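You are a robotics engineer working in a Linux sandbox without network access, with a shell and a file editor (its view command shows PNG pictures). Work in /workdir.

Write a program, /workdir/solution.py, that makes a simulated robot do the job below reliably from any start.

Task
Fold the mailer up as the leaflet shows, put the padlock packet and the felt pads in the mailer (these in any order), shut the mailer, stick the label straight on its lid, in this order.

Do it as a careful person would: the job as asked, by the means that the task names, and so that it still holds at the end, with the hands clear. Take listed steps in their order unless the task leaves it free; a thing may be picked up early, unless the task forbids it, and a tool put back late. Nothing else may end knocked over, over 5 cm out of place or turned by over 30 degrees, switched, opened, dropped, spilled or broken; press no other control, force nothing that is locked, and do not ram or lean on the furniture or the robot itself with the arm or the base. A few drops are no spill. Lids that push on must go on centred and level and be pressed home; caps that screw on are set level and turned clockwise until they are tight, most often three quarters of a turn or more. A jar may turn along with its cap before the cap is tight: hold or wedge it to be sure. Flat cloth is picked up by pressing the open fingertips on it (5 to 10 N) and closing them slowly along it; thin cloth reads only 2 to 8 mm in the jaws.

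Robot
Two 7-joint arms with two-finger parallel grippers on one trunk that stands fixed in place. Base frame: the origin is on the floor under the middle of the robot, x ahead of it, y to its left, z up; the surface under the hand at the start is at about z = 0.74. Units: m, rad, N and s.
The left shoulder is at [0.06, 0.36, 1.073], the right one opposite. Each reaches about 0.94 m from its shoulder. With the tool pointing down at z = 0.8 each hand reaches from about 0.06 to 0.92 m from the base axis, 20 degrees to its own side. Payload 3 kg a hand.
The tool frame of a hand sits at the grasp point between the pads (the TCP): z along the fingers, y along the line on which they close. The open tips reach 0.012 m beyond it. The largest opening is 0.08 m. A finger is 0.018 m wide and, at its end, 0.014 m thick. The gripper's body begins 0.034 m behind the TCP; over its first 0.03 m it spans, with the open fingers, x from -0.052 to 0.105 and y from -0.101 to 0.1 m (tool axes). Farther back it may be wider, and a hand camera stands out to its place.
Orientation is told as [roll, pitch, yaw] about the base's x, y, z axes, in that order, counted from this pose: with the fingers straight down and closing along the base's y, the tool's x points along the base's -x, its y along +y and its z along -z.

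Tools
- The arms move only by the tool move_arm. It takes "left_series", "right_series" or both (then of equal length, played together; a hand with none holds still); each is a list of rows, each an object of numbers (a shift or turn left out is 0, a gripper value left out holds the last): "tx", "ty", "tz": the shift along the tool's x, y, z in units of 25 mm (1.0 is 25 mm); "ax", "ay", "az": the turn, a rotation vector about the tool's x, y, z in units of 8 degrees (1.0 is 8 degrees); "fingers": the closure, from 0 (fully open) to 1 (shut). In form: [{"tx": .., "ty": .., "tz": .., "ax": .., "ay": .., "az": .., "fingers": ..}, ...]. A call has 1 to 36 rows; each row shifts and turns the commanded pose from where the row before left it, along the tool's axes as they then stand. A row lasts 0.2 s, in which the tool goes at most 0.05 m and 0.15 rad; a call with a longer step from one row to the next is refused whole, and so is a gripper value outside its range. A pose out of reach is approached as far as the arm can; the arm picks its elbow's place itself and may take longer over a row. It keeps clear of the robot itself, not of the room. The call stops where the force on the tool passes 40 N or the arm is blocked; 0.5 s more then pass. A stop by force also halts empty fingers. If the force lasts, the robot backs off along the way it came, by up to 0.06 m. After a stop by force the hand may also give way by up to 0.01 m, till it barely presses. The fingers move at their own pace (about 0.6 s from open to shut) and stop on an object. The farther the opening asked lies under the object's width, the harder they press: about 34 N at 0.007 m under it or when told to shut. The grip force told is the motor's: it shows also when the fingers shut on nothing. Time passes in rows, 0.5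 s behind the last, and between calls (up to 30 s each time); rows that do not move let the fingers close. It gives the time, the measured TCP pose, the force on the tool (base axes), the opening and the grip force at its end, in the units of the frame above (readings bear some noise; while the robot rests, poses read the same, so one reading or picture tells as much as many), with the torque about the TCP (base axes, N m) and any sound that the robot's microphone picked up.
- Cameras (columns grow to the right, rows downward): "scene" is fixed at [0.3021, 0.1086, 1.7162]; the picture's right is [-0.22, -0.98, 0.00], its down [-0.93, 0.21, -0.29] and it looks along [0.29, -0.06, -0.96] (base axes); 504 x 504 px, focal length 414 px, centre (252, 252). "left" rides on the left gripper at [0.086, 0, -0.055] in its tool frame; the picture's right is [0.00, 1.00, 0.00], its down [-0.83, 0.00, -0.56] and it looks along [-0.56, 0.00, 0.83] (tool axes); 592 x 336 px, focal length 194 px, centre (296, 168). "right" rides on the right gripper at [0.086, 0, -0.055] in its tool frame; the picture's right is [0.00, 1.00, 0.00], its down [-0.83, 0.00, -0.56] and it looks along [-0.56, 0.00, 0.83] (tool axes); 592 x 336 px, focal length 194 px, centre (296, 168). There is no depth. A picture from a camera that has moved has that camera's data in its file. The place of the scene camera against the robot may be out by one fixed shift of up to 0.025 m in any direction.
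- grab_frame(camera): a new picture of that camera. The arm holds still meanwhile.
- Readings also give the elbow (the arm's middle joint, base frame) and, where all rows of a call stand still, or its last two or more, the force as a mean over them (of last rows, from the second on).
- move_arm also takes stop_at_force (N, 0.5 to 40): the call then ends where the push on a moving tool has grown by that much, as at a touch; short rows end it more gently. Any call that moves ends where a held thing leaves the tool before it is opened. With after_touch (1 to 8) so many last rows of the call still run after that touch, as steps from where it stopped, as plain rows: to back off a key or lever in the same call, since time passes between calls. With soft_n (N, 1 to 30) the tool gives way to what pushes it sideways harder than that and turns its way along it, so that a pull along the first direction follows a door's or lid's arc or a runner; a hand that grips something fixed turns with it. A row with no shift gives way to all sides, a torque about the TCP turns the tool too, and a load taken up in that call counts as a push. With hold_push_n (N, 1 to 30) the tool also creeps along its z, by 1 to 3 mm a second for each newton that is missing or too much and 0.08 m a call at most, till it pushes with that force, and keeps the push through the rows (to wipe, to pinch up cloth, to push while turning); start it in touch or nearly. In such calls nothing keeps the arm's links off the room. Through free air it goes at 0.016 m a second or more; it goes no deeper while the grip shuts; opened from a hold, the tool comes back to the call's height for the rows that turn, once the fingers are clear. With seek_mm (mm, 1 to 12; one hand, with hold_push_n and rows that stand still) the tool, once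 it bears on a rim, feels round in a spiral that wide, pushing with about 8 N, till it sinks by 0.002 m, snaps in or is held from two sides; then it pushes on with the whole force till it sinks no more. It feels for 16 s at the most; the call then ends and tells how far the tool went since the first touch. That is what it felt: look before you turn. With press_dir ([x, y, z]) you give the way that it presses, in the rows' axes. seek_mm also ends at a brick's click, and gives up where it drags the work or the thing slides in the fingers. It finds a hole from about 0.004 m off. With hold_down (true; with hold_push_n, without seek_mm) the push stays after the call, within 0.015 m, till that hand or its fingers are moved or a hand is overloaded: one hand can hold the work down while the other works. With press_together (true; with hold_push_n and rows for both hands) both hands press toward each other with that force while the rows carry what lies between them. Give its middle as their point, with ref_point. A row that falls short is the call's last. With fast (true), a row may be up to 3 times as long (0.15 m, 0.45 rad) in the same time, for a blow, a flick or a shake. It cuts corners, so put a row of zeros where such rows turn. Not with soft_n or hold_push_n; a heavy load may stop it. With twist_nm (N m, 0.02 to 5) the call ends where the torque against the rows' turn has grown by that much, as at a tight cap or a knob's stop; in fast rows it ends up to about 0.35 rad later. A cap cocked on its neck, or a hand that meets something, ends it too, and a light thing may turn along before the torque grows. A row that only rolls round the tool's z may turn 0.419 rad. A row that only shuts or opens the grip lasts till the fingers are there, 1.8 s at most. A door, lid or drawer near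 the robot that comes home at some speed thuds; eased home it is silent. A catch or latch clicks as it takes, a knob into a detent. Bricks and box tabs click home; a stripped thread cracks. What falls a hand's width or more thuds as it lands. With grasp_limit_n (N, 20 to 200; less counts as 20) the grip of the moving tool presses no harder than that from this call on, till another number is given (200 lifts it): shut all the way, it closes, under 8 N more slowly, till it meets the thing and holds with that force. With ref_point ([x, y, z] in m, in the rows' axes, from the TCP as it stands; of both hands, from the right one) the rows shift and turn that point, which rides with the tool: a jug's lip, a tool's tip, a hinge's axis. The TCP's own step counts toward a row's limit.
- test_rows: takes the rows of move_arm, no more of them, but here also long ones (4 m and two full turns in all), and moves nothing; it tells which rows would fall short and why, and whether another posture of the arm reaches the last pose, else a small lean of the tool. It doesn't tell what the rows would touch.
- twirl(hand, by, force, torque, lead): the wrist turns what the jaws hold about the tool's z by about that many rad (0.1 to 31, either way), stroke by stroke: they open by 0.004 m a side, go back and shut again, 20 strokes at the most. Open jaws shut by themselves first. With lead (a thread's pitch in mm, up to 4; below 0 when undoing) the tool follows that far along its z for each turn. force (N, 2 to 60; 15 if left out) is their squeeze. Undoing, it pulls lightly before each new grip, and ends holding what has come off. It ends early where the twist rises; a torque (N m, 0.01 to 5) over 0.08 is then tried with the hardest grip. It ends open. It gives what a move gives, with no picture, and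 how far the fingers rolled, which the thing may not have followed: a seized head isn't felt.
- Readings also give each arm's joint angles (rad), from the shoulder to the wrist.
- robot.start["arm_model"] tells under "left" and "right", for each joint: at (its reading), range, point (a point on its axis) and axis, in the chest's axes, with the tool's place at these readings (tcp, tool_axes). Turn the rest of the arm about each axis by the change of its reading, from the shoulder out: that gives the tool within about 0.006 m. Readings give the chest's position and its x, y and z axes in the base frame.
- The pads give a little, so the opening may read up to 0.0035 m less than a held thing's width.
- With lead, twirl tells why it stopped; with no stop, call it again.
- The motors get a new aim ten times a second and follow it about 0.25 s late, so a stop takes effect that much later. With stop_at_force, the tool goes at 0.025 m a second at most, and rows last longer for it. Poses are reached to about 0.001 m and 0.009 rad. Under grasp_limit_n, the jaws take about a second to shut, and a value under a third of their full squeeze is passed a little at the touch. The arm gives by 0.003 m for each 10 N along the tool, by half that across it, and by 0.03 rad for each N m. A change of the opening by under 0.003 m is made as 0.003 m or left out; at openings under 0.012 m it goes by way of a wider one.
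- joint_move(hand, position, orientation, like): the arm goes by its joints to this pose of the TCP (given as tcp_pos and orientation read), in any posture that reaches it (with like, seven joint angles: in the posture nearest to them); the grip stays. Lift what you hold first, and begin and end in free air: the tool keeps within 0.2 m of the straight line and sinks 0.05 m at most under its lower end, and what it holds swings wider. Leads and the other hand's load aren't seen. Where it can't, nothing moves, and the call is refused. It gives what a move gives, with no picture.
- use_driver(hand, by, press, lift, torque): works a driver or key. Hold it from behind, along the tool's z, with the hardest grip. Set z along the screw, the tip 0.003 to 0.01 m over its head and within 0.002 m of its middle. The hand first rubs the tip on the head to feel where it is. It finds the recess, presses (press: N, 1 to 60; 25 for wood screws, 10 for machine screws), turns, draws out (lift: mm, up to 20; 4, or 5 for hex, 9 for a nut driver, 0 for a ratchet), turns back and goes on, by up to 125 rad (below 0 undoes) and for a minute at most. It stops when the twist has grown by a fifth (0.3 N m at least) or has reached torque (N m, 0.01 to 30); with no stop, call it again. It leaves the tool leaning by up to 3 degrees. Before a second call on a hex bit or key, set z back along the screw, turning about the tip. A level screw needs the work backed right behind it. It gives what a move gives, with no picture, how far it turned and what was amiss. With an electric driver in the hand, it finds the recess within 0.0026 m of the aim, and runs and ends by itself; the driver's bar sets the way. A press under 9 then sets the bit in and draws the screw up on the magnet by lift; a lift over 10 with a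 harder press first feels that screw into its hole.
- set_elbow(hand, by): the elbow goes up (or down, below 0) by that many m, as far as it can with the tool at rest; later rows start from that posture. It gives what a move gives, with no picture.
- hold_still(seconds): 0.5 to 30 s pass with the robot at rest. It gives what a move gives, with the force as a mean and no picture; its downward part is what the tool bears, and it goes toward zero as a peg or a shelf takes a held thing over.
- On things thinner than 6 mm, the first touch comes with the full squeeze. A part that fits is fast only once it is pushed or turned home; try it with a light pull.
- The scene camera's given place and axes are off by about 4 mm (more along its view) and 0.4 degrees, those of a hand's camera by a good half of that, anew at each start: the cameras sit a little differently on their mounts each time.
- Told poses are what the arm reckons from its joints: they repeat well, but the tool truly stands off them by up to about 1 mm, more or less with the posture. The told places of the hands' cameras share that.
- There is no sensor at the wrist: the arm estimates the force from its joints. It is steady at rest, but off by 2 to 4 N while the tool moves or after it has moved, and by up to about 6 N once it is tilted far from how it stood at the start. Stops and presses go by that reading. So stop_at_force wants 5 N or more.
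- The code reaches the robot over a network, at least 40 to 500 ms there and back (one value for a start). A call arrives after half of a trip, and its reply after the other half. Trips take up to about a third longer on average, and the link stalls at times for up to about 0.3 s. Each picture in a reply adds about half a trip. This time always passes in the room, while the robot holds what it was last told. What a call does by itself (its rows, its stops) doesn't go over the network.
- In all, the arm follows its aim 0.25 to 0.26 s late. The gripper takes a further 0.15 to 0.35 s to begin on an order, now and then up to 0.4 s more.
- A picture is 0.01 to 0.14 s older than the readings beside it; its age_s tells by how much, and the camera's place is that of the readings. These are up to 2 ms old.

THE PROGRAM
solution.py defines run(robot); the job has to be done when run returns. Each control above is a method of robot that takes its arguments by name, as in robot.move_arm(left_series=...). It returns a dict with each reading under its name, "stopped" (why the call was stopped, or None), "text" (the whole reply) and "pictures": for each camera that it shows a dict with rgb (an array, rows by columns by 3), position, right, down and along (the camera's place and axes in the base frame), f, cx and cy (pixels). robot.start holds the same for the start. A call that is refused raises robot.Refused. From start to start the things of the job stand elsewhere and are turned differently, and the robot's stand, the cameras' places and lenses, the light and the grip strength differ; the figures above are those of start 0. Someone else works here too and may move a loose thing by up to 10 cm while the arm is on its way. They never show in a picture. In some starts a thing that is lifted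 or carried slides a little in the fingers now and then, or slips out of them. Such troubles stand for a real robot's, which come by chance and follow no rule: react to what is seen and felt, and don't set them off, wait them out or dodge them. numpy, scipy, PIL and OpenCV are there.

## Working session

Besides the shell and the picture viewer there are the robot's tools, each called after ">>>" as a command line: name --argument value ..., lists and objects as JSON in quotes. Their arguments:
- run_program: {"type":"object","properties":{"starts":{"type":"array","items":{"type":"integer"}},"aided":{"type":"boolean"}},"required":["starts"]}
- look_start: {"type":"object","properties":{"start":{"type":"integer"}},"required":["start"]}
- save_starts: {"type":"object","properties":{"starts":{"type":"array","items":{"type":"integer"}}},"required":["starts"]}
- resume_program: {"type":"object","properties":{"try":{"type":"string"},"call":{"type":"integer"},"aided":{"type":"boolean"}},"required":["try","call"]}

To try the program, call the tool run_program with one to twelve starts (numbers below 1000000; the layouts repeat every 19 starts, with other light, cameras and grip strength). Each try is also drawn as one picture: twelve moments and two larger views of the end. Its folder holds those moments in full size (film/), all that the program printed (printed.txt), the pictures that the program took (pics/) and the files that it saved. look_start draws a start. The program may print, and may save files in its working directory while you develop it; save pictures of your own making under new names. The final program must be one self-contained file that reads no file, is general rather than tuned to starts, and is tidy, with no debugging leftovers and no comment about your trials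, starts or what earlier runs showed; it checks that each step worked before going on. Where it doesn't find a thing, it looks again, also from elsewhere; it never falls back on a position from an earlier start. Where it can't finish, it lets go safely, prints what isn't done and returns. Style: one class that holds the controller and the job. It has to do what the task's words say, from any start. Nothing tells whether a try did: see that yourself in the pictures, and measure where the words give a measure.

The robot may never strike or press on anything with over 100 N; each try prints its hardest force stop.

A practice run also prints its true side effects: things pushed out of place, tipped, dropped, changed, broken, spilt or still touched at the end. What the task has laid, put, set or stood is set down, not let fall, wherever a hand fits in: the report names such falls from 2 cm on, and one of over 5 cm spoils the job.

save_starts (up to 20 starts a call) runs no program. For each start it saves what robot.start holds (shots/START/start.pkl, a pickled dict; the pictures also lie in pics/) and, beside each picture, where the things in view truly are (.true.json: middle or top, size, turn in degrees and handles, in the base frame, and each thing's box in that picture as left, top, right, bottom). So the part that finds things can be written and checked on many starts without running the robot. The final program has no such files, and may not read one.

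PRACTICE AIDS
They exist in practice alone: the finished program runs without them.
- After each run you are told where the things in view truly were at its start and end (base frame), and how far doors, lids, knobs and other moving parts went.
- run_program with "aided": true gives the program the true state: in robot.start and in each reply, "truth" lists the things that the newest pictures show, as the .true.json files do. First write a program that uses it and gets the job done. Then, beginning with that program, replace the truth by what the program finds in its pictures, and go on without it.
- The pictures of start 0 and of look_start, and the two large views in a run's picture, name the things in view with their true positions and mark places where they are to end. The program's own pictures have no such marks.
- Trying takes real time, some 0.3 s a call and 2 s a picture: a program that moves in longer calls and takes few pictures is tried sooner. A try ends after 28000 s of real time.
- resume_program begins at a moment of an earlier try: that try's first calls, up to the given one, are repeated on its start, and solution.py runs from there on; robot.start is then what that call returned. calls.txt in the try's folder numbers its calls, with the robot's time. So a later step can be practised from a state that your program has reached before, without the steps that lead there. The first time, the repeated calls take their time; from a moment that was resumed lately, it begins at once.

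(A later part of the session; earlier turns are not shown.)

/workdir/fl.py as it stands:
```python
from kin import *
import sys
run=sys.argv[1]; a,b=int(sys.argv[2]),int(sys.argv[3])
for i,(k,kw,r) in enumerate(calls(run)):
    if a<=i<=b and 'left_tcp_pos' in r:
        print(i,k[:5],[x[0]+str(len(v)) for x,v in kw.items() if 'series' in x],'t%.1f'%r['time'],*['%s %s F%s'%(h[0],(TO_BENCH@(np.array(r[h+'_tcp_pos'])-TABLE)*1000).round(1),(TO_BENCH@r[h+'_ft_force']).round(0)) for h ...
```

>>> run_program --starts '[8,9,12]' --aided true

```text
start 8: the program ran to its end; ended at 141 s after 73 calls; force stops 3, the hardest at 40 N; side effects: order right dust is still touched; order right side is still touched; picture: runs/037_start8/film.png
truly, at the start (base frame, m): mailer middle [0.366, -0.046, 0.741], turned -103.0 degrees; padlock packet middle [0.405, 0.326, 0.765], turned -123.0 degrees; mailer inside top [0.37, -0.047, 0.743], turned -103.0 degrees; felt pads middle [0.485, 0.266, 0.763], turned -132.0 degrees; address label middle [0.494, -0.343, 0.815], turned -94.0 degrees; mailer right lid wing middle [0.516, -0.195, 0.741], turned to 0.0 degrees (shut 90.0, open 0.0); label feeder middle [0.534, -0.346, 0.777], turned -94.0 degrees; mailer right back ear middle [0.425, -0.185, 0.741], turned to 0.0 degrees (shut 90.0, open 0.0); mailer lid middle [0.541, -0.088, 0.741], turned to -0.0 degrees (shut 90.0, open 0.0); order board middle [0.445, 0.296, 0.747], turned -127.0 degrees; mailer back wall middle [0.454, -0.067, 0.741], turned to -0.0 degrees (shut 90.0, open 0.0); mailer right outer wall middle [0.336, -0.173, 0.741], turned to -0.0 degrees (shut 90.0, open 0.0); mailer tuck flap middle [0.624, -0.107, 0.741], turned to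 -0.0 degrees (shut 90.0, open 0.0); mailer right wall top middle [0.328, -0.206, 0.741], turned to 0.0 degrees (shut 90.0, open 0.0); mailer right inner wall middle [0.32, -0.24, 0.741], turned to 0.0 degrees (shut 90.0, open 0.0); mailer left inner wall middle [0.412, 0.148, 0.741], turned to 0.0 degrees (shut 90.0, open 0.0)
truly, at the end (base frame, m): mailer middle [0.305, -0.041, 0.741], turned -90.0 degrees; padlock packet middle [0.405, 0.326, 0.765], turned -123.0 degrees; mailer inside top [0.309, -0.041, 0.743], turned -90.0 degrees; felt pads middle [0.485, 0.266, 0.763], turned -132.0 degrees; address label middle [0.494, -0.343, 0.815], turned -94.0 degrees; mailer right wall top middle [0.305, -0.205, 0.741], turned to 0.0 degrees (shut 90.0, open 0.0); mailer right outer wall middle [0.305, -0.171, 0.741], turned to 0.0 degrees (shut 90.0, open 0.0); mailer right inner wall middle [0.306, -0.24, 0.742], turned to -0.0 degrees (shut 90.0, open 0.0); mailer front wall middle [0.221, -0.041, 0.761], turned to 37.7 degrees (shut 90.0, open 0.0); mailer right back ear middle [0.383, -0.162, 0.765], turned to 0.0 degrees (shut 90.0, open 0.0); mailer left front ear middle [0.222, 0.08, 0.76], turned to 0.1 degrees (shut 90.0, open 0.0); mailer right front ear middle [0.223, -0.162, 0.76], turned to 0.2 degrees (shut 90.0, open 0.0); mailer left outer wall middle [0.305, 0.089, 0.742], turned to 0.4 degrees (shut 90.0, open 0.0); mailer back wall middle [0.383, -0.04, 0.767], turned to 52.2 degrees (shut 90.0, open 0.0); mailer left wall top middle [0.305, 0.124, 0.742], turned to -0.1 degrees (shut 90.0, open 0.0); mailer right lid wing middle [0.439, -0.151, 0.837], turned to 1.3 degrees (shut 90.0, open 0.0)
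truly, parts that move: mailer right lid wing turns from 90 (shut) to 0 (open) degrees: 0 at the start, 0 to 1.4 on the way, 1.3 at the end; mailer right back ear turns from 90 (shut) to 0 (open) degrees: 0 at the start, 0 to 0.1 on the way, 0 at the end; mailer lid turns from 90 (shut) to 0 (open) degrees: -0 at the start, -4.4 to 1.5 on the way, -0.1 at the end; mailer back wall turns from 90 (shut) to 0 (open) degrees: -0 at the start, -0 to 107.2 on the way, 52.2 at the end; mailer right outer wall turns from 90 (shut) to 0 (open) degrees: -0 at the start, -0 to 0.6 on the way, 0 at the end; mailer tuck flap turns from 90 (shut) to 0 (open) degrees: -0 at the start, -0 to 0.2 on the way, 0.1 at the end; mailer right wall top turns from 90 (shut) to 0 (open) degrees: 0 at the start, 0 to 0 on the way, 0 at the end; mailer right inner wall turns from 90 (shut) to 0 (open) degrees: 0 at the start, 0 to 0 on the way, -0 at the end

start 9: the program ran to its end; ended at 410 s after 166 calls; force stops 4, the hardest at 63 N; side effects: order front is still touched; picture: runs/037_start9/film.png
truly, at the start (base frame, m): mailer middle [0.476, -0.071, 0.741], turned -58.0 degrees; padlock packet middle [0.472, 0.295, 0.765], turned -158.0 degrees; mailer inside top [0.479, -0.068, 0.743], turned -58.0 degrees; felt pads middle [0.502, 0.199, 0.763], turned -167.0 degrees; address label middle [0.54, -0.449, 0.815], turned -75.0 degrees; mailer right inner wall middle [0.582, -0.239, 0.741], turned to 0.0 degrees (shut 90.0, open 0.0); mailer right wall top middle [0.564, -0.21, 0.741], turned to 0.0 degrees (shut 90.0, open 0.0); mailer right outer wall middle [0.545, -0.18, 0.741], turned to -0.0 degrees (shut 90.0, open 0.0); mailer right front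 ear middle [0.465, -0.221, 0.741], turned to -0.0 degrees (shut 90.0, open 0.0); mailer left lid wing middle [0.569, 0.119, 0.741], turned to 0.0 degrees (shut 90.0, open 0.0); label feeder middle [0.579, -0.438, 0.777], turned -75.0 degrees; mailer tuck flap middle [0.7, 0.071, 0.741], turned to -0.0 degrees (shut 90.0, open 0.0); mailer right back ear middle [0.616, -0.125, 0.741], turned to 0.0 degrees (shut 90.0, open 0.0); order board middle [0.487, 0.247, 0.747], turned -162.0 degrees; mailer lid middle [0.628, 0.025, 0.741], turned to -0.0 degrees (shut 90.0, open 0.0); mailer front wall middle [0.4, -0.119, 0.741], turned to 0.0 degrees (shut 90.0, open 0.0)
truly, at the end (base frame, m): mailer middle [0.461, 0.003, 0.778], turned -95.0 degrees; padlock packet middle [0.476, 0.311, 0.765], turned -157.0 degrees; mailer inside top [0.465, 0.003, 0.779], turned -95.0 degrees; felt pads middle [0.509, 0.218, 0.763], turned -166.0 degrees; address label middle [0.54, -0.449, 0.815], turned -75.0 degrees; mailer left front ear middle [0.438, 0.111, 0.786], turned to 81.8 degrees (shut 90.0, open 0.0); mailer right wall top middle [0.459, -0.113, 0.869], turned to 32.8 degrees (shut 90.0, open 0.0); mailer left outer wall middle [0.474, 0.125, 0.761], turned to 39.7 degrees (shut 90.0, open 0.0); mailer front wall middle [0.404, 0.019, 0.816], turned to 81.7 degrees (shut 90.0, open 0.0); mailer right inner wall middle [0.464, -0.082, 0.876], turned to 72.1 degrees (shut 90.0, open 0.0); mailer left inner wall middle [0.483, 0.143, 0.806], turned to 64.2 degrees (shut 90.0, open 0.0); mailer left wall top middle [0.48, 0.156, 0.776], turned to 31.1 degrees (shut 90.0, open 0.0); mailer left back ear middle [0.514, 0.099, 0.778], turned to 87.5 degrees (shut 90.0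, open 0.0); mailer right front ear middle [0.422, -0.076, 0.844], turned to 84.8 degrees (shut 90.0, open 0.0); mailer right outer wall middle [0.456, -0.102, 0.837], turned to 52.3 degrees (shut 90.0, open 0.0); mailer back wall middle [0.531, 0.003, 0.799], turned to 77.8 degrees (shut 90.0, open 0.0)
truly, parts that move: mailer right inner wall turns from 90 (shut) to 0 (open) degrees: 0 at the start, -0.1 to 124.9 on the way, 72.1 at the end; mailer right wall top turns from 90 (shut) to 0 (open) degrees: 0 at the start, -0.1 to 70.2 on the way, 32.8 at the end; mailer right outer wall turns from 90 (shut) to 0 (open) degrees: -0 at the start, -0.2 to 90.7 on the way, 52.3 at the end; mailer right front ear turns from 90 (shut) to 0 (open) degrees: -0 at the start, -31.5 to 147.3 on the way, 84.8 at the end; mailer left lid wing turns from 90 (shut) to 0 (open) degrees: 0 at the start, 0 to 0 on the way, 0 at the end; mailer tuck flap turns from 90 (shut) to 0 (open) degrees: -0 at the start, -1.3 to 0.2 on the way, -1.3 at the end; mailer right back ear turns from 90 (shut) to 0 (open) degrees: 0 at the start, -37.2 to 159.7 on the way, 88.4 at the end; mailer lid turns from 90 (shut) to 0 (open) degrees: -0 at the start, -61 to 5.6 on the way, -31.5 at the end

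start 12: the program ran to its end; ended at 251 s after 101 calls; force stops 5, the hardest at 46 N; side effects: order left side is still touched; order left inner is still touched; picture: runs/037_start12/film.png
truly, at the start (base frame, m): mailer middle [0.459, -0.032, 0.741], turned -75.0 degrees; padlock packet middle [0.526, 0.414, 0.765], turned -158.0 degrees; mailer inside top [0.463, -0.031, 0.743], turned -75.0 degrees; felt pads middle [0.557, 0.319, 0.763], turned -167.0 degrees; address label middle [0.538, -0.323, 0.815], turned -119.0 degrees; order board middle [0.541, 0.366, 0.747], turned -162.0 degrees; mailer left inner wall middle [0.406, 0.16, 0.741], turned to 0.0 degrees (shut 90.0, open 0.0); label feeder middle [0.573, -0.342, 0.777], turned -119.0 degrees; mailer left wall top middle [0.415, 0.127, 0.741], turned to 0.0 degrees (shut 90.0, open 0.0); mailer right inner wall middle [0.512, -0.224, 0.741], turned to 0.0 degrees (shut 90.0, open 0.0); mailer right wall top middle [0.503, -0.191, 0.741], turned to 0.0 degrees (shut 90.0, open 0.0); mailer left back ear middle [0.513, 0.108, 0.741], turned to 0.0 degrees (shut 90.0, open 0.0); mailer left outer wall middle [0.424, 0.093, 0.741], turned to -0.0 degrees (shut 90.0, open 0.0); mailer right back ear middle [0.577, -0.125, 0.741], turned to 0.0 degrees (shut 90.0, open 0.0); mailer right outer wall middle [0.493, -0.157, 0.741], turned to -0.0 degrees (shut 90.0, open 0.0); mailer right lid wing middle [0.662, -0.091, 0.741], turned to 0.0 degrees (shut 90.0, open 0.0)
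truly, at the end (base frame, m): mailer middle [0.453, -0.03, 0.742], turned -89.0 degrees; padlock packet middle [0.526, 0.414, 0.765], turned -158.0 degrees; mailer inside top [0.457, -0.03, 0.744], turned -89.0 degrees; felt pads middle [0.557, 0.319, 0.763], turned -167.0 degrees; address label middle [0.538, -0.323, 0.815], turned -119.0 degrees; mailer left inner wall middle [0.451, 0.045, 0.788], turned to 111.1 degrees (shut 90.0, open 0.0); mailer left outer wall middle [0.45, 0.068, 0.775], turned to 89.5 degrees (shut 90.0, open 0.0); mailer left wall top middle [0.45, 0.066, 0.809], turned to 29.9 degrees (shut 90.0, open 0.0); mailer left front ear middle [0.417, 0.064, 0.774], turned to 89.5 degrees (shut 90.0, open 0.0); mailer left back ear middle [0.492, 0.066, 0.779], turned to 89.4 degrees (shut 90.0, open 0.0); mailer right front ear middle [0.39, -0.153, 0.771], turned to -11.8 degrees (shut 90.0, open 0.0); mailer front wall middle [0.393, -0.032, 0.774], turned to 88.0 degrees (shut 90.0, open 0.0); mailer right outer wall middle [0.456, -0.16, 0.742], turned to 1.0 degrees (shut 90.0, open 0.0); mailer back wall middle [0.52, -0.029, 0.773], turned to 73.8 degrees (shut 90.0, open 0.0); mailer right wall top middle [0.457, -0.195, 0.742], turned to 0.1 degrees (shut 90.0, open 0.0); mailer right back ear middle [0.524, -0.15, 0.77], turned to -1.8 degrees (shut 90.0, open 0.0)
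truly, parts that move: mailer left inner wall turns from 90 (shut) to 0 (open) degrees: 0 at the start, 0 to 111.1 on the way, 111.1 at the end; mailer left wall top turns from 90 (shut) to 0 (open) degrees: 0 at the start, 0 to 41.6 on the way, 29.9 at the end; mailer right inner wall turns from 90 (shut) to 0 (open) degrees: 0 at the start, 0 to 0.9 on the way, 0.9 at the end; mailer right wall top turns from 90 (shut) to 0 (open) degrees: 0 at the start, -0.2 to 2.8 on the way, 0.1 at the end; mailer left back ear turns from 90 (shut) to 0 (open) degrees: 0 at the start, -15.2 to 146.7 on the way, 89.4 at the end; mailer left outer wall turns from 90 (shut) to 0 (open) degrees: -0 at the start, -0 to 91 on the way, 89.5 at the end; mailer right back ear turns from 90 (shut) to 0 (open) degrees: 0 at the start, -15.2 to 0.1 on the way, -1.8 at the end; mailer right outer wall turns from 90 (shut) to 0 (open) degrees: -0 at the start, -0 to 2.3 on the way, 1 at the end
```

```bash
cd /workdir; ./logs 037 250
```

```text
#### /workdir/runs/037_start12
== survey  box[1 1 1|-1] t0: call 8, t=13
edge 308.0
   look@432 moved 0 box [ 32. 458.  16.] err [-0.1 -1.2  0.7] {}  box[0 1 1|-1] t0
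   look@432 moved 2 box [ 39. 406.  -0.] err [ 0.8 -1.9 -0.2] {}  box[-1 2 1|0] t0
== slide_to_edge  box[-1 2 1|0] t0: call 18, t=28
   look@447 moved 2 box [ 37. 405.  -1.] err [-0.7 -2.8 -0.6] {}  box[1 3 1|1] t0
== bend_front_crease FW=38 box[-0 7 1|-1] t0: call 26, t=48
== bend_back_crease BW=27 FW=38 box[-0 14 29|-1] t27: call 32, t=62
   look@459 moved 8 box [ 36. 413.  -2.] err [-1.  -6.3 -0.2] {'base': 28, 'BW': 27} BW=27 FW=38 box[1 6 29|0] t27
== tip_onto_base BW=26 FW=38 box[1 -2 1|0] t0: call 42, t=83
   look@462 moved 2 box [ 37. 414.  -2.] err [-0.4  2.9  0.3] {'BW': 25} BW=26 FW=38 box[0 -3 1|-0] t0
 93.5 fold_back_wa:545 L[-68 76 182] {f+/LID 0, f+/TF 0, f-/LID 0, f-/TF 0} STOP row 28 (left hand): the force on the tool passed its limit at 40 N (t
        BW=81 LID=8 FW=37 box[2 -10 1|1] t0
106.7 fold_back_wa:547 L[-44 26 35] e[2 7 12|0] F[-3 5 34] {block/LID 0, f+/BW 0, f-/BW 0}
        lBE=-15 rBE=-15 BW=142 LID=-58 FW=37 box[2 -12 1|1] t0
== fold_back_wall lBE=-2 rBE=-2 BW=77 LID=-28 FW=37 box[2 -12 1|1] t0: call 50, t=111
   look@470 moved 7 box [ 36. 408.   0.] err [-1.6  5.5  1.1] {'LID': -47} lBE=-2 rBE=-2 ~BW=77 LID=-28 ~FW=37 box[2 -6 1|-1] t0
== hold_outer_wall ~lBE=-2 rBE=-2 BW=77 LID=-28 FW=37 box[2 -6 1|-1] t0: call 59, t=129
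   look@472 moved 4 box [ 37. 410.   2.] err [-0.8  8.5  2.5] {} ~lBE=-2 rBE=-2 BW=77 LID=-28 FW=37 box[1 -8 1|-3] t0
== fold_front_wall ~lBE=-2 rBE=-2 rFE=-12 BW=75 ~LID=-28 FW=87 lFE=-12 box[-1 13 1|-8] t0: call 65, t=150
== pinch_front_wall ~lBE=-2 rBE=-2 rFE=-12 BW=74 ~LID=-28 FW=88 lFE=-12 box[-5 -0 1|-4] t0: call 68, t=158
== pinch_front_wall lBE=-2 rBE=-2 rFE=-12 BW=73 ~LID=-28 FW=90 lFE=-12 box[-10 0 1|0] t0: call 73, t=171
   look@492 moved 12 box [ 38. 452.   2.] err [-1.8  2.9  1.8] {} ~lBE=-2 rBE=-2 rFE=-12 BW=73 LID=-28 FW=90 lFE=-12 box[2 -3 2|-2] t0
== fold_ears lBE=84 rBE=-2 rFE=-12 ~BW=70 ~LID=-28 FW=90 lFE=85 box[2 -3 1|-2] t0: call 86, t=210
== raise_side_wall lIW=38 lWT=27 lBE=84 lOW=47 rBE=-2 rFE=-12 ~BW=70 ~LID=-28 FW=90 lFE=86 box[-9 0 1|0] t0: call 91, t=226
237.2 roll_inner_w:618 L[-82 -7 50] e[-1 1 12|0] F[-11 -2 34] g46.7/13N {f+/lOW 0, f+/lWT 0, f-/lIW 0}
        lIW=102 lWT=25 lBE=93 lOW=91 rBE=-2 rFE=-12 BW=70 ~LID=-28 FW=90 lFE=108 box[-7 0 1|-1] t0
239.0 roll_inner_w:620 R[64 -60 52] g13.8
        lIW=105 lWT=23 lBE=93 lOW=91 rBE=-2 rFE=-12 BW=70 ~LID=-28 FW=90 lFE=108 box[-7 0 1|-1] t0
243.0 roll_inner_w:623 L[-87 -8 50] F[0 -0 5] g43.7/25N {f+/lOW 0, f+/lWT 0, f+/lIW 2, f-/lIW 1} STOP row 5 (left hand): the force on the tool passed its limit at 46 N (th
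        lIW=109 lWT=25 lBE=89 lOW=90 rBE=-2 rFE=-12 BW=71 ~LID=-28 FW=88 lFE=90 box[-9 0 2|-1] t0
245.4 roll_inner_w:623 L[-87 -8 49] F[1 0 4] g42.8/23N {f+/lFE 2, f+/lOW 0, f+/lWT 0, f+/lIW 1, f-/lIW 1} R[64 -60 52] g13.8 STOP row 8 (left hand): the force on the tool passed its limit at 42 N (th
        lIW=109 lWT=25 lBE=89 lOW=89 rBE=-2 rFE=-12 BW=72 ~LID=-28 FW=88 lFE=90 box[-9 0 2|-1] t0
247.8 roll_inner_w:623 L[-88 -7 48] F[2 0 4] g41.4/24N {f+/lFE 2, f+/lOW 0, f+/lWT 0, f+/lIW 2, f-/lIW 1} R[64 -59 51] g13.8 {f+/FW 2} STOP row 9 (left hand): the force on the tool passed its limit at 43 N (th
        lIW=110 lWT=27 lBE=89 lOW=90 rBE=-2 rFE=-12 BW=73 ~LID=-28 FW=88 lFE=90 box[-9 0 2|-1] t0
250.4 roll_inner_w:623 L[-88 -7 46] F[2 0 5] g38.9/24N {f+/lFE 2, f+/lOW 0, f+/lWT 0, f+/lIW 1, f-/lIW 1} R[64 -59 51] g13.8 STOP row 10 (left hand): the force on the tool passed its limit at 43 N (t
        lIW=111 lWT=30 lBE=89 lOW=90 rBE=-2 rFE=-12 BW=74 ~LID=-28 FW=88 lFE=90 box[-8 1 2|-1] t1
EXC Trouble('the arm is held up') [('f', 10), ('fold_sides', 495), ('wrap', 82), ('roll_inner_wall', 623), ('work', 334), ('move', 326)]
   (exc) lIW=111 lWT=30 lBE=89 lOW=90 rBE=-2 rFE=-12 BW=74 ~LID=-28 FW=88 lFE=90 box[-8 1 2|-1] t1
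#### /workdir/runs/037_start8
== survey  box[-1 -0 1|1] t0: call 8, t=12
edge 210.0
   look@432 moved 1 box [ 46. 366. -13.] err [ 0.3  0.  -0.1] {}  box[-0 -0 1|0] t0
   look@432 moved 1 box [ 40. 308.   0.] err [-0.3 -0.4  0.1] {}  box[0 0 1|-0] t0
== slide_to_edge  box[0 0 1|-0] t0: call 18, t=26
   look@447 moved 1 box [ 40. 307.  -0.] err [-0.3 -1.  -0.1] {}  box[0 1 1|0] t0
 36.9 bend_front_c:511 L[-44 -140 17] | left hand out of reach, : row 8 (row 8: the arm would meet the robot's body; short by 0.019 m and 0.0 rad)
== bend_front_crease FW=38 box[-1 4 1|-1] t0: call 26, t=45
== bend_back_crease BW=27 FW=38 box[-2 11 29|-1] t28: call 32, t=58
   look@459 moved 5 box [ 38. 311.  -1.] err [-0.8 -6.6  0. ] {'base': 28, 'BW': 27} BW=27 FW=38 box[1 7 29|-0] t27
== tip_onto_base BW=26 FW=38 box[-0 -1 1|-0] t0: call 42, t=76
   look@462 moved 1 box [ 38. 310.  -1.] err [-0.4  0.2 -0.2] {'BW': 26} BW=26 FW=38 box[0 -0 1|0] t0
 88.4 fold_back_wa:546 L[-45 44 49] {f+/BW 0, f-/BW 0} STOP row 6 (right hand): the force on the tool passed its limit at 40 N (t
        BW=103 FW=37 box[4 -19 2|3] t0
 99.5 fold_back_wa:548 L[-46 29 38] STOP row 4 (right hand): the force on the tool passed its limit at 40 N (t
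        BW=90 FW=37 box[5 -50 1|8] t0
== fold_back_wall BW=53 FW=37 box[6 -50 1|8] t0: call 51, t=103
   look@470 moved 30 box [ 38. 284.   6.] err [-4.7 23.7 -1. ] {'LID': -47} ~BW=53 ~FW=37 box[2 -24 1|1] t0
122.1 hold_outer_w:552 R[180 20 75] LIM r q4=2.98 STOP row 8 (right hand): the arm was blocked (arm near the robot's body); 
        BW=53 FW=37 box[2 -24 1|1] t0
125.9 hold_outer_w:553 R[162 15 20] {cam/rWG 0} LIM r q7=-3.66 | right hand out of reach, : row 2 (row 2: joint 3, 7 at its end (1 is at the shoulder); short by 0.005 m and 0.017 rad)
== hold_outer_wall BW=53 FW=37 box[2 -24 1|1] t0: call 61, t=126
   look@472 moved 13 box [ 41. 283.  12.] err [-2.3 22.9  5.2] {} BW=53 FW=37 box[-3 -23 1|-5] t0
127.8 fold_walls:473 L[-192 21 157] R[161 -0 16] {cam/rWG 0, f+/rIW 1, f-/rOW 0} LIM l q4=2.95 LIM r q3=2.87 | right hand out of reach, : row 4 (row 4: joint 3, 7 at its end (1 is at the shoulder); short by 0.004 m and 0.017 rad)
        BW=53 ~FW=37 box[-3 -23 1|-5] t0
129.3 fold_walls:473 L[-134 -63 87] R[160 -0 16] {cam/rWG 0, f+/rIW 1, f-/rOW 0} LIM r q3=2.87 | right hand out of reach, : row 4 (row 4: joint 3, 7 at its end (1 is at the shoulder); short by 0.004 m and 0.017 rad)
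        ~BW=53 ~FW=37 box[-3 -23 1|-5] t0
133.8 fold_front_w:558 L[-45 -74 63] R[161 2 15] F[1 3 -3] {cam/rWG 0, f+/rIW 0, f-/rOW 0} ARMS -20 body/l6 LIM r q7=-3.65 STOP row 20 (left hand): the force on the tool passed its limit at 40 N (t
        BW=53 FW=38 box[5 22 1|-12] t0
134.7 fold_front_w:558 L[-45 -47 55] R[161 1 15] {cam/rWG 0, f+/rIW 0, f-/rOW 0} ARMS -26 body/l6 LIM r q3=2.87 | right hand out of reach, : row 1 (row 1: joint 3, 7 at its end (1 is at the shoulder); short by 0.007 m and 0.017 rad)
        BW=53 FW=38 box[5 22 2|-12] t0
135.6 fold_front_w:558 L[-45 -38 52] R[161 1 15] {cam/rWG 0, f+/rIW 0, f-/rOW 0} ARMS -24 body/l6 LIM r q7=-3.66 | right hand out of reach, : row 1 (row 1: joint 3, 7 at its end (1 is at the shoulder); short by 0.006 m and 0.017 rad)
        BW=53 FW=38 box[5 22 1|-12] t0
136.5 fold_front_w:558 L[-45 -30 46] R[161 1 15] {cam/rWG 0, f+/rIW 0, f-/rOW 0} ARMS -20 body/l6 LIM r q3=2.86 | right hand out of reach, : row 1 (row 1: joint 3, 7 at its end (1 is at the shoulder); short by 0.006 m and 0.017 rad)
        BW=52 FW=38 box[5 22 1|-12] t0
137.6 fold_front_w:559 L[-45 -28 42] R[160 1 16] {cam/rWG 0, f+/rIW 0, f-/rOW 0} ARMS -18 body/l6 LIM r q3=2.86 | right hand out of reach, : row 2 (row 2: joint 3, 7 at its end (1 is at the shoulder); short by 0.004 m and 0.017 rad)
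        BW=53 FW=38 box[5 22 1|-12] t0
138.7 fold_front_w:559 L[-45 -27 41] R[160 1 15] {cam/rWG 0, f+/rIW 0, f-/table 2, f-/rOW 0} ARMS -17 body/l6 LIM r q3=2.86 | right hand out of reach, : row 2 (row 2: joint 3, 7 at its end (1 is at the shoulder); short by 0.004 m and 0.017 rad)
        BW=52 FW=38 box[5 22 1|-12] t0
139.8 fold_front_w:559 L[-45 -25 37] R[160 1 15] F[0 2 5] {cam/rWG 0, f+/rIW 0, f-/rOW 0} ARMS -14 body/l6 LIM r q3=2.87 | right hand out of reach, : row 2 (row 2: joint 3, 7 at its end (1 is at the shoulder); short by 0.004 m and 0.017 rad)
140.9 fold_front_w:559 L[-46 -23 35] R[160 1 15] F[1 2 5] {cam/rWG 0, f+/rIW 0, f-/rOW 0} ARMS -12 body/l6 LIM r q3=2.87 | right hand out of reach, : row 2 (row 2: joint 3, 7 at its end (1 is at the shoulder); short by 0.004 m and 0.017 rad)
EXC Trouble('the arm is held up') [('f', 8), ('fold_walls', 474), ('wrap', 82), ('fold_front_wall', 559), ('work', 334), ('move', 326)]
   (exc) BW=52 FW=38 box[5 22 1|-12] t0
#### /workdir/runs/037_start9
== survey  box[-5 2 1|-1] t0: call 8, t=13
edge 308.0
   look@432 moved 4 box [ 72. 476.  32.] err [ 1.  -0.4  0.3] {}  box[-1 1 1|-0] t0
   look@432 moved 1 box [120. 406.  -0.] err [ 0.4 -0.3 -0. ] {}  box[-0 0 1|0] t0
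== slide_to_edge  box[-0 0 1|0] t0: call 18, t=30
   look@447 moved 1 box [121. 406.  -0.] err [ 1.4 -0.2 -0.2] {}  box[-1 0 1|0] t0
== bend_front_crease FW=38 box[-2 4 1|-1] t0: call 26, t=50
== bend_back_crease FW=38 BW=27 box[-3 11 29|-1] t28: call 32, t=64
   look@459 moved 6 box [119. 411.  -1.] err [ 0.7 -6.4 -0.2] {'base': 28, 'BW': 28} FW=38 BW=27 box[-1 6 29|0] t27
== tip_onto_base FW=38 BW=26 box[-1 -2 1|0] t0: call 42, t=85
   look@462 moved 1 box [120. 410.  -1.] err [ 1.9  1.2 -0.4] {'BW': 26} FW=38 BW=26 box[-2 -1 1|0] t0
== fold_back_wall rBE=-18 LID=-30 FW=38 BW=82 lBE=-18 box[-2 -3 1|1] t0: call 49, t=111
   look@470 moved 5 box [120. 412.   1.] err [1.7 5.3 0.8] {'LID': -43} rBE=-18 LID=-30 ~FW=38 ~BW=82 lBE=-18 box[-2 -5 1|-1] t0
== hold_outer_wall rBE=-18 LID=-30 FW=38 BW=81 ~lBE=-18 box[-2 -5 1|-1] t0: call 58, t=130
   look@472 moved 2 box [120. 414.   1.] err [2.3 6.7 1.3] {} rBE=-18 LID=-30 FW=38 BW=81 ~lBE=-18 box[-2 -7 1|-1] t0
== fold_front_wall rFE=-14 rBE=-18 ~LID=-30 FW=88 BW=81 ~lBE=-18 lFE=-14 box[-3 9 1|-6] t0: call 64, t=150
== pinch_front_wall rFE=-14 rBE=-18 ~LID=-30 FW=89 BW=79 ~lBE=-18 lFE=-14 box[-6 -3 1|-2] t0: call 67, t=159
== pinch_front_wall rFE=-14 rBE=-18 ~LID=-31 FW=90 BW=78 lBE=-18 lFE=-14 box[-9 -1 1|0] t0: call 72, t=172
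   look@492 moved 15 box [109. 460.   2.] err [-1.6  9.9  2.3] {} rFE=-14 rBE=-18 LID=-31 FW=90 BW=77 ~lBE=-18 lFE=-14 box[1 -10 2|-2] t0
== fold_ears rFE=-14 rBE=-18 ~LID=-31 FW=90 BW=73 lBE=88 lFE=82 box[1 -10 2|-2] t0: call 85, t=212
== raise_side_wall rFE=-14 rBE=-14 ~LID=-31 FW=90 BW=74 lIW=30 lBE=89 lWT=29 lOW=49 lFE=87 box[-8 0 1|-0] t0: call 90, t=228
240.4 roll_inner_w:618 L[-83 -7 43] g42.6/5N {f+/lOW 0, f+/lWT 1, f-/lIW 0} STOP row 15 (left hand): the held thing left the tool; the commanded pose 
        rFE=-14 rBE=-14 ~LID=-31 FW=90 BW=75 lIW=102 lBE=92 lWT=36 lOW=90 lFE=90 box[-4 0 2|-0] t0
243.9 roll_inner_w:620 R[67 -59 53] g13.8 STOP row 2 (left hand): the held thing left the tool; the commanded pose i
        rFE=-14 ~rBE=-14 ~LID=-31 FW=90 BW=76 lIW=104 lBE=91 lWT=36 lOW=90 lFE=90 box[-2 0 2|-0] t0
== roll_inner_wall -> False rWT=2 rOW=5 rFE=-14 ~rBE=-14 ~LID=-31 FW=89 BW=82 lIW=101 lBE=89 lWT=47 lOW=88 lFE=89 box[-19 -0 40|-0] t14: call 113, t=279
287.9 pinch_front_:565 L[-67 -56 78] F[2 3 8] g11.3/3N STOP row 7 (left hand): the force on the tool passed its limit at 63 N (th
        ~rIW=3 rFE=-13 rBE=-14 ~LID=-31 FW=92 BW=89 lIW=83 lBE=118 lWT=34 lOW=72 lFE=89 box[-8 -2 10|1] t4
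289.1 pinch_front_:565 L[-64 -55 76] F[2 -4 4] g5.3 R[67 -57 49] g2.8/27N STOP row 2 (left hand): the force on the tool passed its limit at 46 N (th
        ~rIW=3 rFE=-13 rBE=-14 ~LID=-31 FW=90 BW=90 lIW=82 lBE=104 lWT=31 lOW=63 lFE=88 box[-6 3 9|-1] t4
== pinch_front_wall ~rIW=3 rFE=-13 rBE=-14 ~LID=-31 FW=87 BW=80 lIW=72 lBE=88 lWT=32 lOW=48 lFE=84 box[-11 -0 10|-0] t4: call 120, t=292
   look@492 moved 24 box [-27. 464.  -5.] err [-8.  15.  -4.9] {} rFE=-13 ~rBE=-14 LID=-32 FW=88 BW=77 lIW=71 lBE=88 lWT=32 lOW=49 lFE=85 box[9 -14 9|5] t4
== fold_ears rFE=85 rBE=92 ~LID=-32 FW=87 ~BW=70 lIW=71 lBE=88 lWT=33 lOW=47 lFE=84 box[5 -14 6|5] t3: call 134, t=337
== raise_side_wall rIW=44 rWT=27 rOW=49 rFE=86 ~rBE=95 ~LID=-32 FW=89 BW=71 lIW=72 lBE=88 lWT=34 lOW=44 lFE=85 box[-14 -1 5|-0] t2: call 139, t=353
363.7 roll_inner_w:618 R[74 -8 54] e[-7 1 16|2] F[-7 0 35] g43.7/4N {f+/rIW 0} ARMS 3 l7/body
        rIW=112 rWT=22 rOW=90 rFE=90 rBE=89 ~LID=-32 FW=90 ~BW=71 lIW=71 lBE=88 lWT=34 lOW=44 lFE=86 box[-14 -0 4|-0] t2
370.8 roll_inner_w:623 R[91 -8 44] F[-1 1 4] g37.5/26N {f+/rIW 0, f-/rFE 2, f-/rOW 0, f-/rWT 0, f-/rIW 2} STOP row 7 (right hand): the force on the tool passed its limit at 43 N (t
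        rIW=112 rWT=31 rOW=90 rFE=90 rBE=89 ~LID=-32 FW=89 ~BW=71 lIW=67 lBE=88 lWT=32 lOW=34 lFE=83 box[10 -1 2|1] t1
373.3 roll_inner_w:623 L[-64 -59 50] g13.8 {body/lIW 1, f-/FW 2} R[92 -7 41] g34.7/25N {f+/rIW 0, f-/rFE 2, f-/rOW 0, f-/rWT 0, f-/rIW 2} STOP row 9 (right hand): the force on the tool passed its limit at 40 N (t
        rIW=113 rWT=35 rOW=90 rFE=90 rBE=89 ~LID=-32 FW=88 ~BW=71 lIW=66 lBE=88 lWT=32 lOW=36 lFE=83 box[9 -0 2|1] t0
384.7 roll_inner_w:623 R[94 -8 34] e[0 -0 11|1] F[6 -5 32] g13.1/15N {body/rWT 0, body/rIW 0, f+/rIW 0, f-/rFE 1, f-/rOW 0, f-/rWT 0, f-/rIW 2}
        rIW=122 rWT=54 rOW=90 rFE=90 rBE=90 ~LID=-32 FW=88 ~BW=71 lIW=65 lBE=88 lWT=31 lOW=40 lFE=83 box[1 0 1|-0] t0
390.2 roll_inner_w:622 R[95 -8 38] g11.3/4N {f+/rIW 0, f-/rFE 1, f-/rOW 0, f-/rWT 0} STOP row 7 (right hand): the held thing left the tool; the commanded pose 
        rIW=120 rWT=58 rOW=90 rFE=90 rBE=90 ~LID=-32 FW=87 ~BW=71 lIW=65 lBE=88 lWT=31 lOW=40 lFE=83 box[1 1 3|-0] t1
== roll_inner_wall -> False rIW=100 rWT=49 rOW=88 rFE=89 rBE=89 ~LID=-32 FW=87 ~BW=71 lIW=65 lBE=88 lWT=31 lOW=39 lFE=82 box[21 -5 36|1] t17: call 163, t=405
   () rIW=72 rWT=33 rOW=52 rFE=85 rBE=88 ~LID=-32 FW=82 ~BW=71 lIW=64 lBE=88 lWT=31 lOW=40 lFE=82 box[24 -1 38|-0] t19
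```

```bash
cd /workdir; grep -l click runs/*/log.txt; for r in $(grep -l click runs/*/log.txt | tail -2); do echo "### $r"; grep -n -B22 -A4 click $r | cut -c1-230 | tail -60; done; python3 fl.py 037_start8 40 50 | cut -c1-200
```

```text
runs/033_start14/log.txt
### runs/033_start14/log.txt
18- press 16 w 21.6 gap 12.0 grip 1.9 F [ 1. -2. 15.] []
19-      TAB OW 90.0 WT 68.5 IW 110.5 -> u 90.8 w 3.0  FE 89.6 BE 89.6 FW 89.7 BW 91.3 
20- press 12 w 21.3 gap 12.4 grip 2.9 F [ 5. -3. 28.] []
21-      TAB OW 89.9 WT 70.3 IW 108.6 -> u 90.6 w 2.9  FE 89.6 BE 89.6 FW 89.7 BW 91.3 
22-opened w 26.6 gap 26.0 grip 1.1 F [1. 0. 1.] []
23-      TAB OW 88.9 WT 57.6 IW 105.3 -> u 73.8 w 7.5  FE 89.5 BE 89.5 FW 89.7 BW 91.2 
24-closed 13.5 w 26.0 gap 13.4 grip 0.8 F [-1.  3.  1.] []
25-      TAB OW 90.2 WT 60.7 IW 116.9 -> u 89.6 w 3.9  FE 89.8 BE 89.7 FW 89.7 BW 91.2 
26- press 20 w 22.4 gap 13.2 grip 0.5 F [1. 1. 5.] []
27-      TAB OW 90.1 WT 63.2 IW 114.7 -> u 89.8 w 3.6  FE 89.7 BE 89.7 FW 89.7 BW 91.2 
28- press 16 w 21.7 gap 13.2 grip 0.0 F [ 3. -0. 16.] []
29-      TAB OW 89.9 WT 69.5 IW 108.7 -> u 89.8 w 3.0  FE 89.6 BE 89.6 FW 89.7 BW 91.2 
30- press 12 w 21.5 gap 13.2 grip 0.0 F [ 4. -7. 31.] []
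31-      TAB OW 89.9 WT 70.0 IW 108.1 -> u 89.7 w 2.9  FE 89.6 BE 89.6 FW 89.7 BW 91.2 
32-opened w 26.5 gap 26.8 grip 0.5 F [-1.  0.  0.] []
33-      TAB OW 88.9 WT 58.8 IW 104.3 -> u 73.9 w 7.3  FE 89.5 BE 89.5 FW 89.7 BW 91.2 
34-closed 10.5 w 25.6 gap 10.6 grip 1.7 F [0. 1. 0.] []
35-      TAB OW 90.4 WT 61.6 IW 118.0 -> u 91.8 w 3.7  FE 89.9 BE 89.9 FW 89.7 BW 91.3 
36- press 20 w 22.5 gap 10.8 grip 2.7 F [ 1. -0.  4.] []
37-      TAB OW 90.3 WT 61.8 IW 117.9 -> u 91.9 w 3.7  FE 89.9 BE 89.9 FW 89.7 BW 91.3 
38- press 16 w 21.8 gap 11.0 grip 3.8 F [ 2. -0. 16.] []
39-      TAB OW 90.1 WT 67.6 IW 112.3 -> u 91.8 w 3.1  FE 89.7 BE 89.7 FW 89.7 BW 91.3 
40: press 12 w 20.4 gap 11.8 grip 5.5 F [ 5. -2. 24.] ['heard: click, click']
41-      TAB OW 89.7 WT 81.2 IW 98.5 -> u 91.1 w 1.6  FE 89.5 BE 89.5 FW 89.7 BW 91.2 
42-out w 91.0 gap 33.8 grip 0.2 F [ 1.  0. -0.] []
43-      TAB OW 89.6 WT 80.8 IW 98.5 -> u 90.7 w 1.7  FE 89.5 BE 89.5 FW 89.7 BW 91.1 
44-released w 90.8 gap 33.8 grip 0.2 F [1. 2. 0.] []
40 move_ ['r16'] t74.0 l [-220.3  367.2  260. ] F[-2. -1. -2.] r [ 48.1 277.   26.2] F[ 0. -1. -1.] 
41 move_ ['r2'] t75.0 l [-220.2  367.2  260. ] F[-2. -1. -2.] r [ 47.5 276.7  21.2] F[ 1.  2. -1.] 
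42 move_ ['r3'] t76.2 l [-220.3  367.1  260. ] F[-2. -1. -2.] r [ 47.6 276.9  16.9] F[-0.  0. 13.] 
44 move_ ['l13'] t79.7 l [-43.7 570.2  56.9] F[-1. -1. -0.] r [ 47.6 276.9  16.9] F[-1. -0. 12.] 
45 move_ ['l31'] t86.5 l [ -7.4 388.4  64.9] F[-2.  2.  0.] r [ 47.9 277.4  16.9] F[-3.  2. 12.] 
46 move_ ['l6'] t88.4 l [ -6.3 354.9  48.9] F[-2. -3. -1.] r [ 48.4 276.   17.4] F[ 1. -1.  1.] stopped in row 6 (right hand): the force on the tool passed its limit at 40 N (the readings are from aft
47 move_ ['l1', 'r1'] t89.2 l [ -7.5 344.3  44.3] F[-2.  1.  1.] r [ 47.9 276.6  17.1] F[ 3. -2. 11.] 
48 move_ ['l36'] t97.0 l [ -7.3 340.5  29.3] F[-2. 16. 14.] r [ 47.8 274.9  17. ] F[ 5. -7. 11.] 
49 move_ ['l3'] t98.2 l [ -7.3 340.5  29.3] F[-2. 16. 14.] r [ 47.8 274.8  17. ] F[ 5. -7. 11.] 
50 move_ ['l16'] t99.5 l [ -7.7 339.8  37.8] F[-1. -1. -0.] r [ 46.6 275.6  17.2] F[ 1.  2. -0.] stopped in row 4 (right hand): the force on the tool passed its limit at 40 N (the readings are from af
```

```bash
cd /workdir; for r in 031 032; do echo "## $r"; cut -c1-210 runs/${r}_start14/log.txt | grep -v "^ *swing" | tail -32; done; ls runs/032_start14
```

```text
## 031
197.6 345 L[-45 84 215] g2.8/22N {f+/TF 0, f-/TF 0}
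        ~lBE=-7 rBE=91 rWT=28 rIW=41 ~lFE=-33 rFE=89 rOW=50 BW=91 FW=90 LID=-12 TF=2 box[-1 -1 2|0] t0
   () lBE=-7 rBE=91 rWT=28 rIW=41 ~lFE=-33 rFE=89 rOW=50 BW=91 FW=90 LID=-12 TF=2 box[-1 -1 2|0] t0
== flap: call 76, t=198
201.5 350 R[189 -8 112]
        lBE=-7 rBE=91 rWT=28 rIW=41 ~lFE=-33 rFE=89 rOW=50 BW=91 FW=90 LID=-12 TF=2 box[0 0 2|0] t0
204.4 351 R[98 -8 90] F[4 1 3] {f+/rIW 0}
        lBE=-7 rBE=91 rWT=36 rIW=50 ~lFE=-33 rFE=89 rOW=87 BW=92 FW=90 LID=-12 TF=2 box[-1 1 2|0] t0
206.5 352 R[81 -7 67] g69.6 {f+/rIW 0}
        lBE=-7 rBE=91 rWT=46 rIW=63 ~lFE=-33 rFE=90 rOW=90 BW=92 FW=90 LID=-12 TF=2 box[-1 2 2|0] t0
208.4 353 R[77 -7 47] g50.4 {f+/rIW 0}
        lBE=-7 rBE=91 rWT=56 rIW=75 ~lFE=-33 rFE=90 rOW=90 BW=91 FW=90 LID=-11 TF=2 box[-1 2 1|0] t0
209.8 354 R[80 -8 38] g41.6 {f+/rIW 0, f-/rOW 0, f-/rWT 1}
        lBE=-7 rBE=91 rWT=59 rIW=85 ~lFE=-33 rFE=89 rOW=87 BW=91 FW=90 LID=-11 TF=2 box[-1 2 1|0] t0
211.4 355 R[88 -7 37] g26.4 {body/rWT 2, body/rIW 2, f+/rIW 1, f-/rOW 0, f-/rWT 0}
        lBE=-7 rBE=90 rWT=57 rIW=102 ~lFE=-33 rFE=89 rOW=89 BW=91 FW=90 LID=-11 box[1 2 2|0] t0
212.9 356 R[94 -7 36] g9.0/13N {body/rWT 2, body/rIW 2, f+/rWT 0, f+/rIW 0, f-/rOW 0, f-/rWT 2}
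        lBE=-7 rBE=90 rWT=59 rIW=120 ~lFE=-33 rFE=90 rOW=90 BW=91 FW=90 LID=-11 box[-1 2 2|0] t0
214.0 357 R[94 -7 35] e[-1 1 3|0] F[-1 -2 9] g9.0/13N {body/rWT 1, body/rIW 1, f+/rWT 0, f+/rIW 0, f-/rOW 0, f-/rWT 1}
        lBE=-7 rBE=90 rWT=60 rIW=120 ~lFE=-33 rFE=90 rOW=90 BW=91 FW=90 LID=-11 box[-1 2 2|0] t0
215.0 358 R[94 -7 35] e[-1 1 6|0] F[1 -5 18] g9.0/13N {body/rWT 1, body/rIW 1, f+/rWT 1, f+/rIW 0, f-/rOW 0, f-/rWT 1}
        lBE=-7 rBE=90 rWT=60 rIW=119 ~lFE=-33 rFE=90 rOW=90 BW=91 FW=90 LID=-11 box[-1 2 2|0] t0
215.9 359 R[94 -7 35] e[-1 1 9|0] F[2 -6 25] g9.0/13N {body/rWT 1, body/rIW 1, f+/rWT 1, f+/rIW 0, f-/rOW 0, f-/rWT 1}
        lBE=-7 rBE=90 rWT=61 rIW=119 ~lFE=-33 rFE=90 rOW=90 BW=91 FW=90 LID=-11 box[-1 2 2|0] t0
216.8 360 R[94 -7 34] e[-1 1 10|0] F[2 -7 30] g9.0/14N {body/rWT 1, body/rIW 1, f+/rWT 1, f+/rIW 0, f-/rOW 0, f-/rWT 1}
        lBE=-7 rBE=90 rWT=64 rIW=116 ~lFE=-33 rFE=90 rOW=90 BW=91 FW=90 LID=-11 box[-1 2 2|0] t0
218.2 361 R[93 -7 34] e[-2 1 8|1] F[1 -2 20] g34.2 {body/rWT 0, body/rIW 1, f+/rIW 0}
        lBE=-7 rBE=90 rWT=69 rIW=95 ~lFE=-33 rFE=90 rOW=90 BW=91 FW=90 LID=-11 box[-1 3 2|0] t0
219.5 362 R[95 -8 103] g40.2 ARMS 47 l6/l7
        lBE=-7 rBE=89 rWT=36 rIW=68 ~lFE=-33 rFE=89 rOW=52 BW=91 FW=90 LID=-11 TF=2 box[1 1 2|0] t0
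   () lBE=-7 ~rBE=89 rWT=36 rIW=68 ~lFE=-33 rFE=89 rOW=52 BW=91 FW=90 LID=-11 TF=2 box[1 1 2|0] t0
== rolled: call 91, t=220
## 032
      TAB OW 90.4 WT 58.8 IW 120.7 -> u 91.8 w 4.0  FE 89.9 BE 89.9 FW 89.8 BW 91.4 
 press 16 w 24.6 gap 8.8 grip 22.1 F [ 1. -8. 24.] []
      TAB OW 90.4 WT 59.7 IW 119.9 -> u 91.9 w 3.9  FE 90.0 BE 90.0 FW 89.8 BW 91.4 
 press 12 w 22.9 gap 9.0 grip 22.0 F [ 3. -7. 32.] []
      TAB OW 90.4 WT 60.5 IW 119.1 -> u 91.8 w 3.9  FE 90.0 BE 90.0 FW 89.8 BW 91.4 
 press 10 w 22.0 gap 8.8 grip 22.6 F [ 5. -6. 38.] []
      TAB OW 90.3 WT 61.9 IW 117.8 -> u 91.9 w 3.7  FE 89.9 BE 89.9 FW 89.8 BW 91.4 
opened w 25.2 gap 22.2 grip 0.3 F [1. 2. 2.] []
      TAB OW 89.2 WT 51.6 IW 111.7 -> u 74.6 w 7.8  FE 89.5 BE 89.5 FW 89.8 BW 91.4 
closed 6.5 w 23.8 gap 9.0 grip 11.3 F [-0.  1.  2.] []
      TAB OW 90.4 WT 58.4 IW 121.0 -> u 91.7 w 4.1  FE 90.0 BE 90.0 FW 89.8 BW 91.4 
 press 20 w 23.3 gap 9.0 grip 11.9 F [-0. -2. 13.] []
      TAB OW 90.4 WT 59.7 IW 119.9 -> u 91.9 w 3.9  FE 90.0 BE 90.0 FW 89.9 BW 91.4 
 press 16 w 22.2 gap 9.0 grip 12.2 F [ 3. -1. 21.] []
      TAB OW 90.4 WT 61.6 IW 118.0 -> u 91.8 w 3.7  FE 89.9 BE 89.9 FW 89.9 BW 91.4 
 press 12 w 21.7 gap 9.2 grip 11.4 F [ 4. -3. 30.] []
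      TAB OW 90.1 WT 67.0 IW 112.9 -> u 91.8 w 3.2  FE 89.7 BE 89.7 FW 89.9 BW 91.3 
opened w 25.2 gap 21.8 grip 0.3 F [1. 0. 2.] []
      TAB OW 89.1 WT 54.1 IW 109.3 -> u 74.5 w 7.6  FE 89.5 BE 89.5 FW 89.9 BW 91.3 
closed 9.3 w 24.4 gap 9.6 grip 2.2 F [ 0.  2. -0.] []
      TAB OW 90.4 WT 58.7 IW 119.9 -> u 90.8 w 4.1  FE 90.0 BE 90.0 FW 89.9 BW 91.4 
 press 20 w 22.4 gap 9.6 grip 1.6 F [-1. -0.  7.] []
      TAB OW 90.4 WT 60.2 IW 118.8 -> u 91.2 w 3.9  FE 90.0 BE 89.9 FW 89.9 BW 91.4 
 press 16 w 21.6 gap 10.0 grip 2.8 F [ 2. -1. 17.] []
      TAB OW 90.0 WT 68.5 IW 110.4 -> u 90.7 w 3.0  FE 89.6 BE 89.6 FW 89.9 BW 91.3 
 press 12 w 21.4 gap 10.2 grip 3.9 F [ 4. -4. 30.] []
      TAB OW 89.9 WT 69.3 IW 109.5 -> u 90.5 w 3.0  FE 89.6 BE 89.6 FW 89.9 BW 91.3 
opened w 25.0 gap 22.0 grip 1.1 F [2. 1. 1.] []
      TAB OW 89.0 WT 56.0 IW 107.0 -> u 74.0 w 7.6  FE 89.5 BE 89.5 FW 89.9 BW 91.3 
   () lBE=-7 rBE=90 rWT=56 rIW=107 ~lFE=-33 rFE=90 rOW=89 BW=91 FW=90 LID=-12 TF=2 box[-1 1 2|0] t0
   () lBE=-7 ~rBE=90 rWT=56 rIW=107 lFE=-33 rFE=90 rOW=89 BW=91 FW=90 LID=-12 TF=2 box[-1 1 2|0] t0
== end: call 106, t=248
calls.pkl
calls.txt
film
film.png
log.txt
p01_right_.pkl
p01_right_.png
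p02_scene_.pkl
p02_scene_.png
pics
printed.txt
solution.py
state_106.pkl
```

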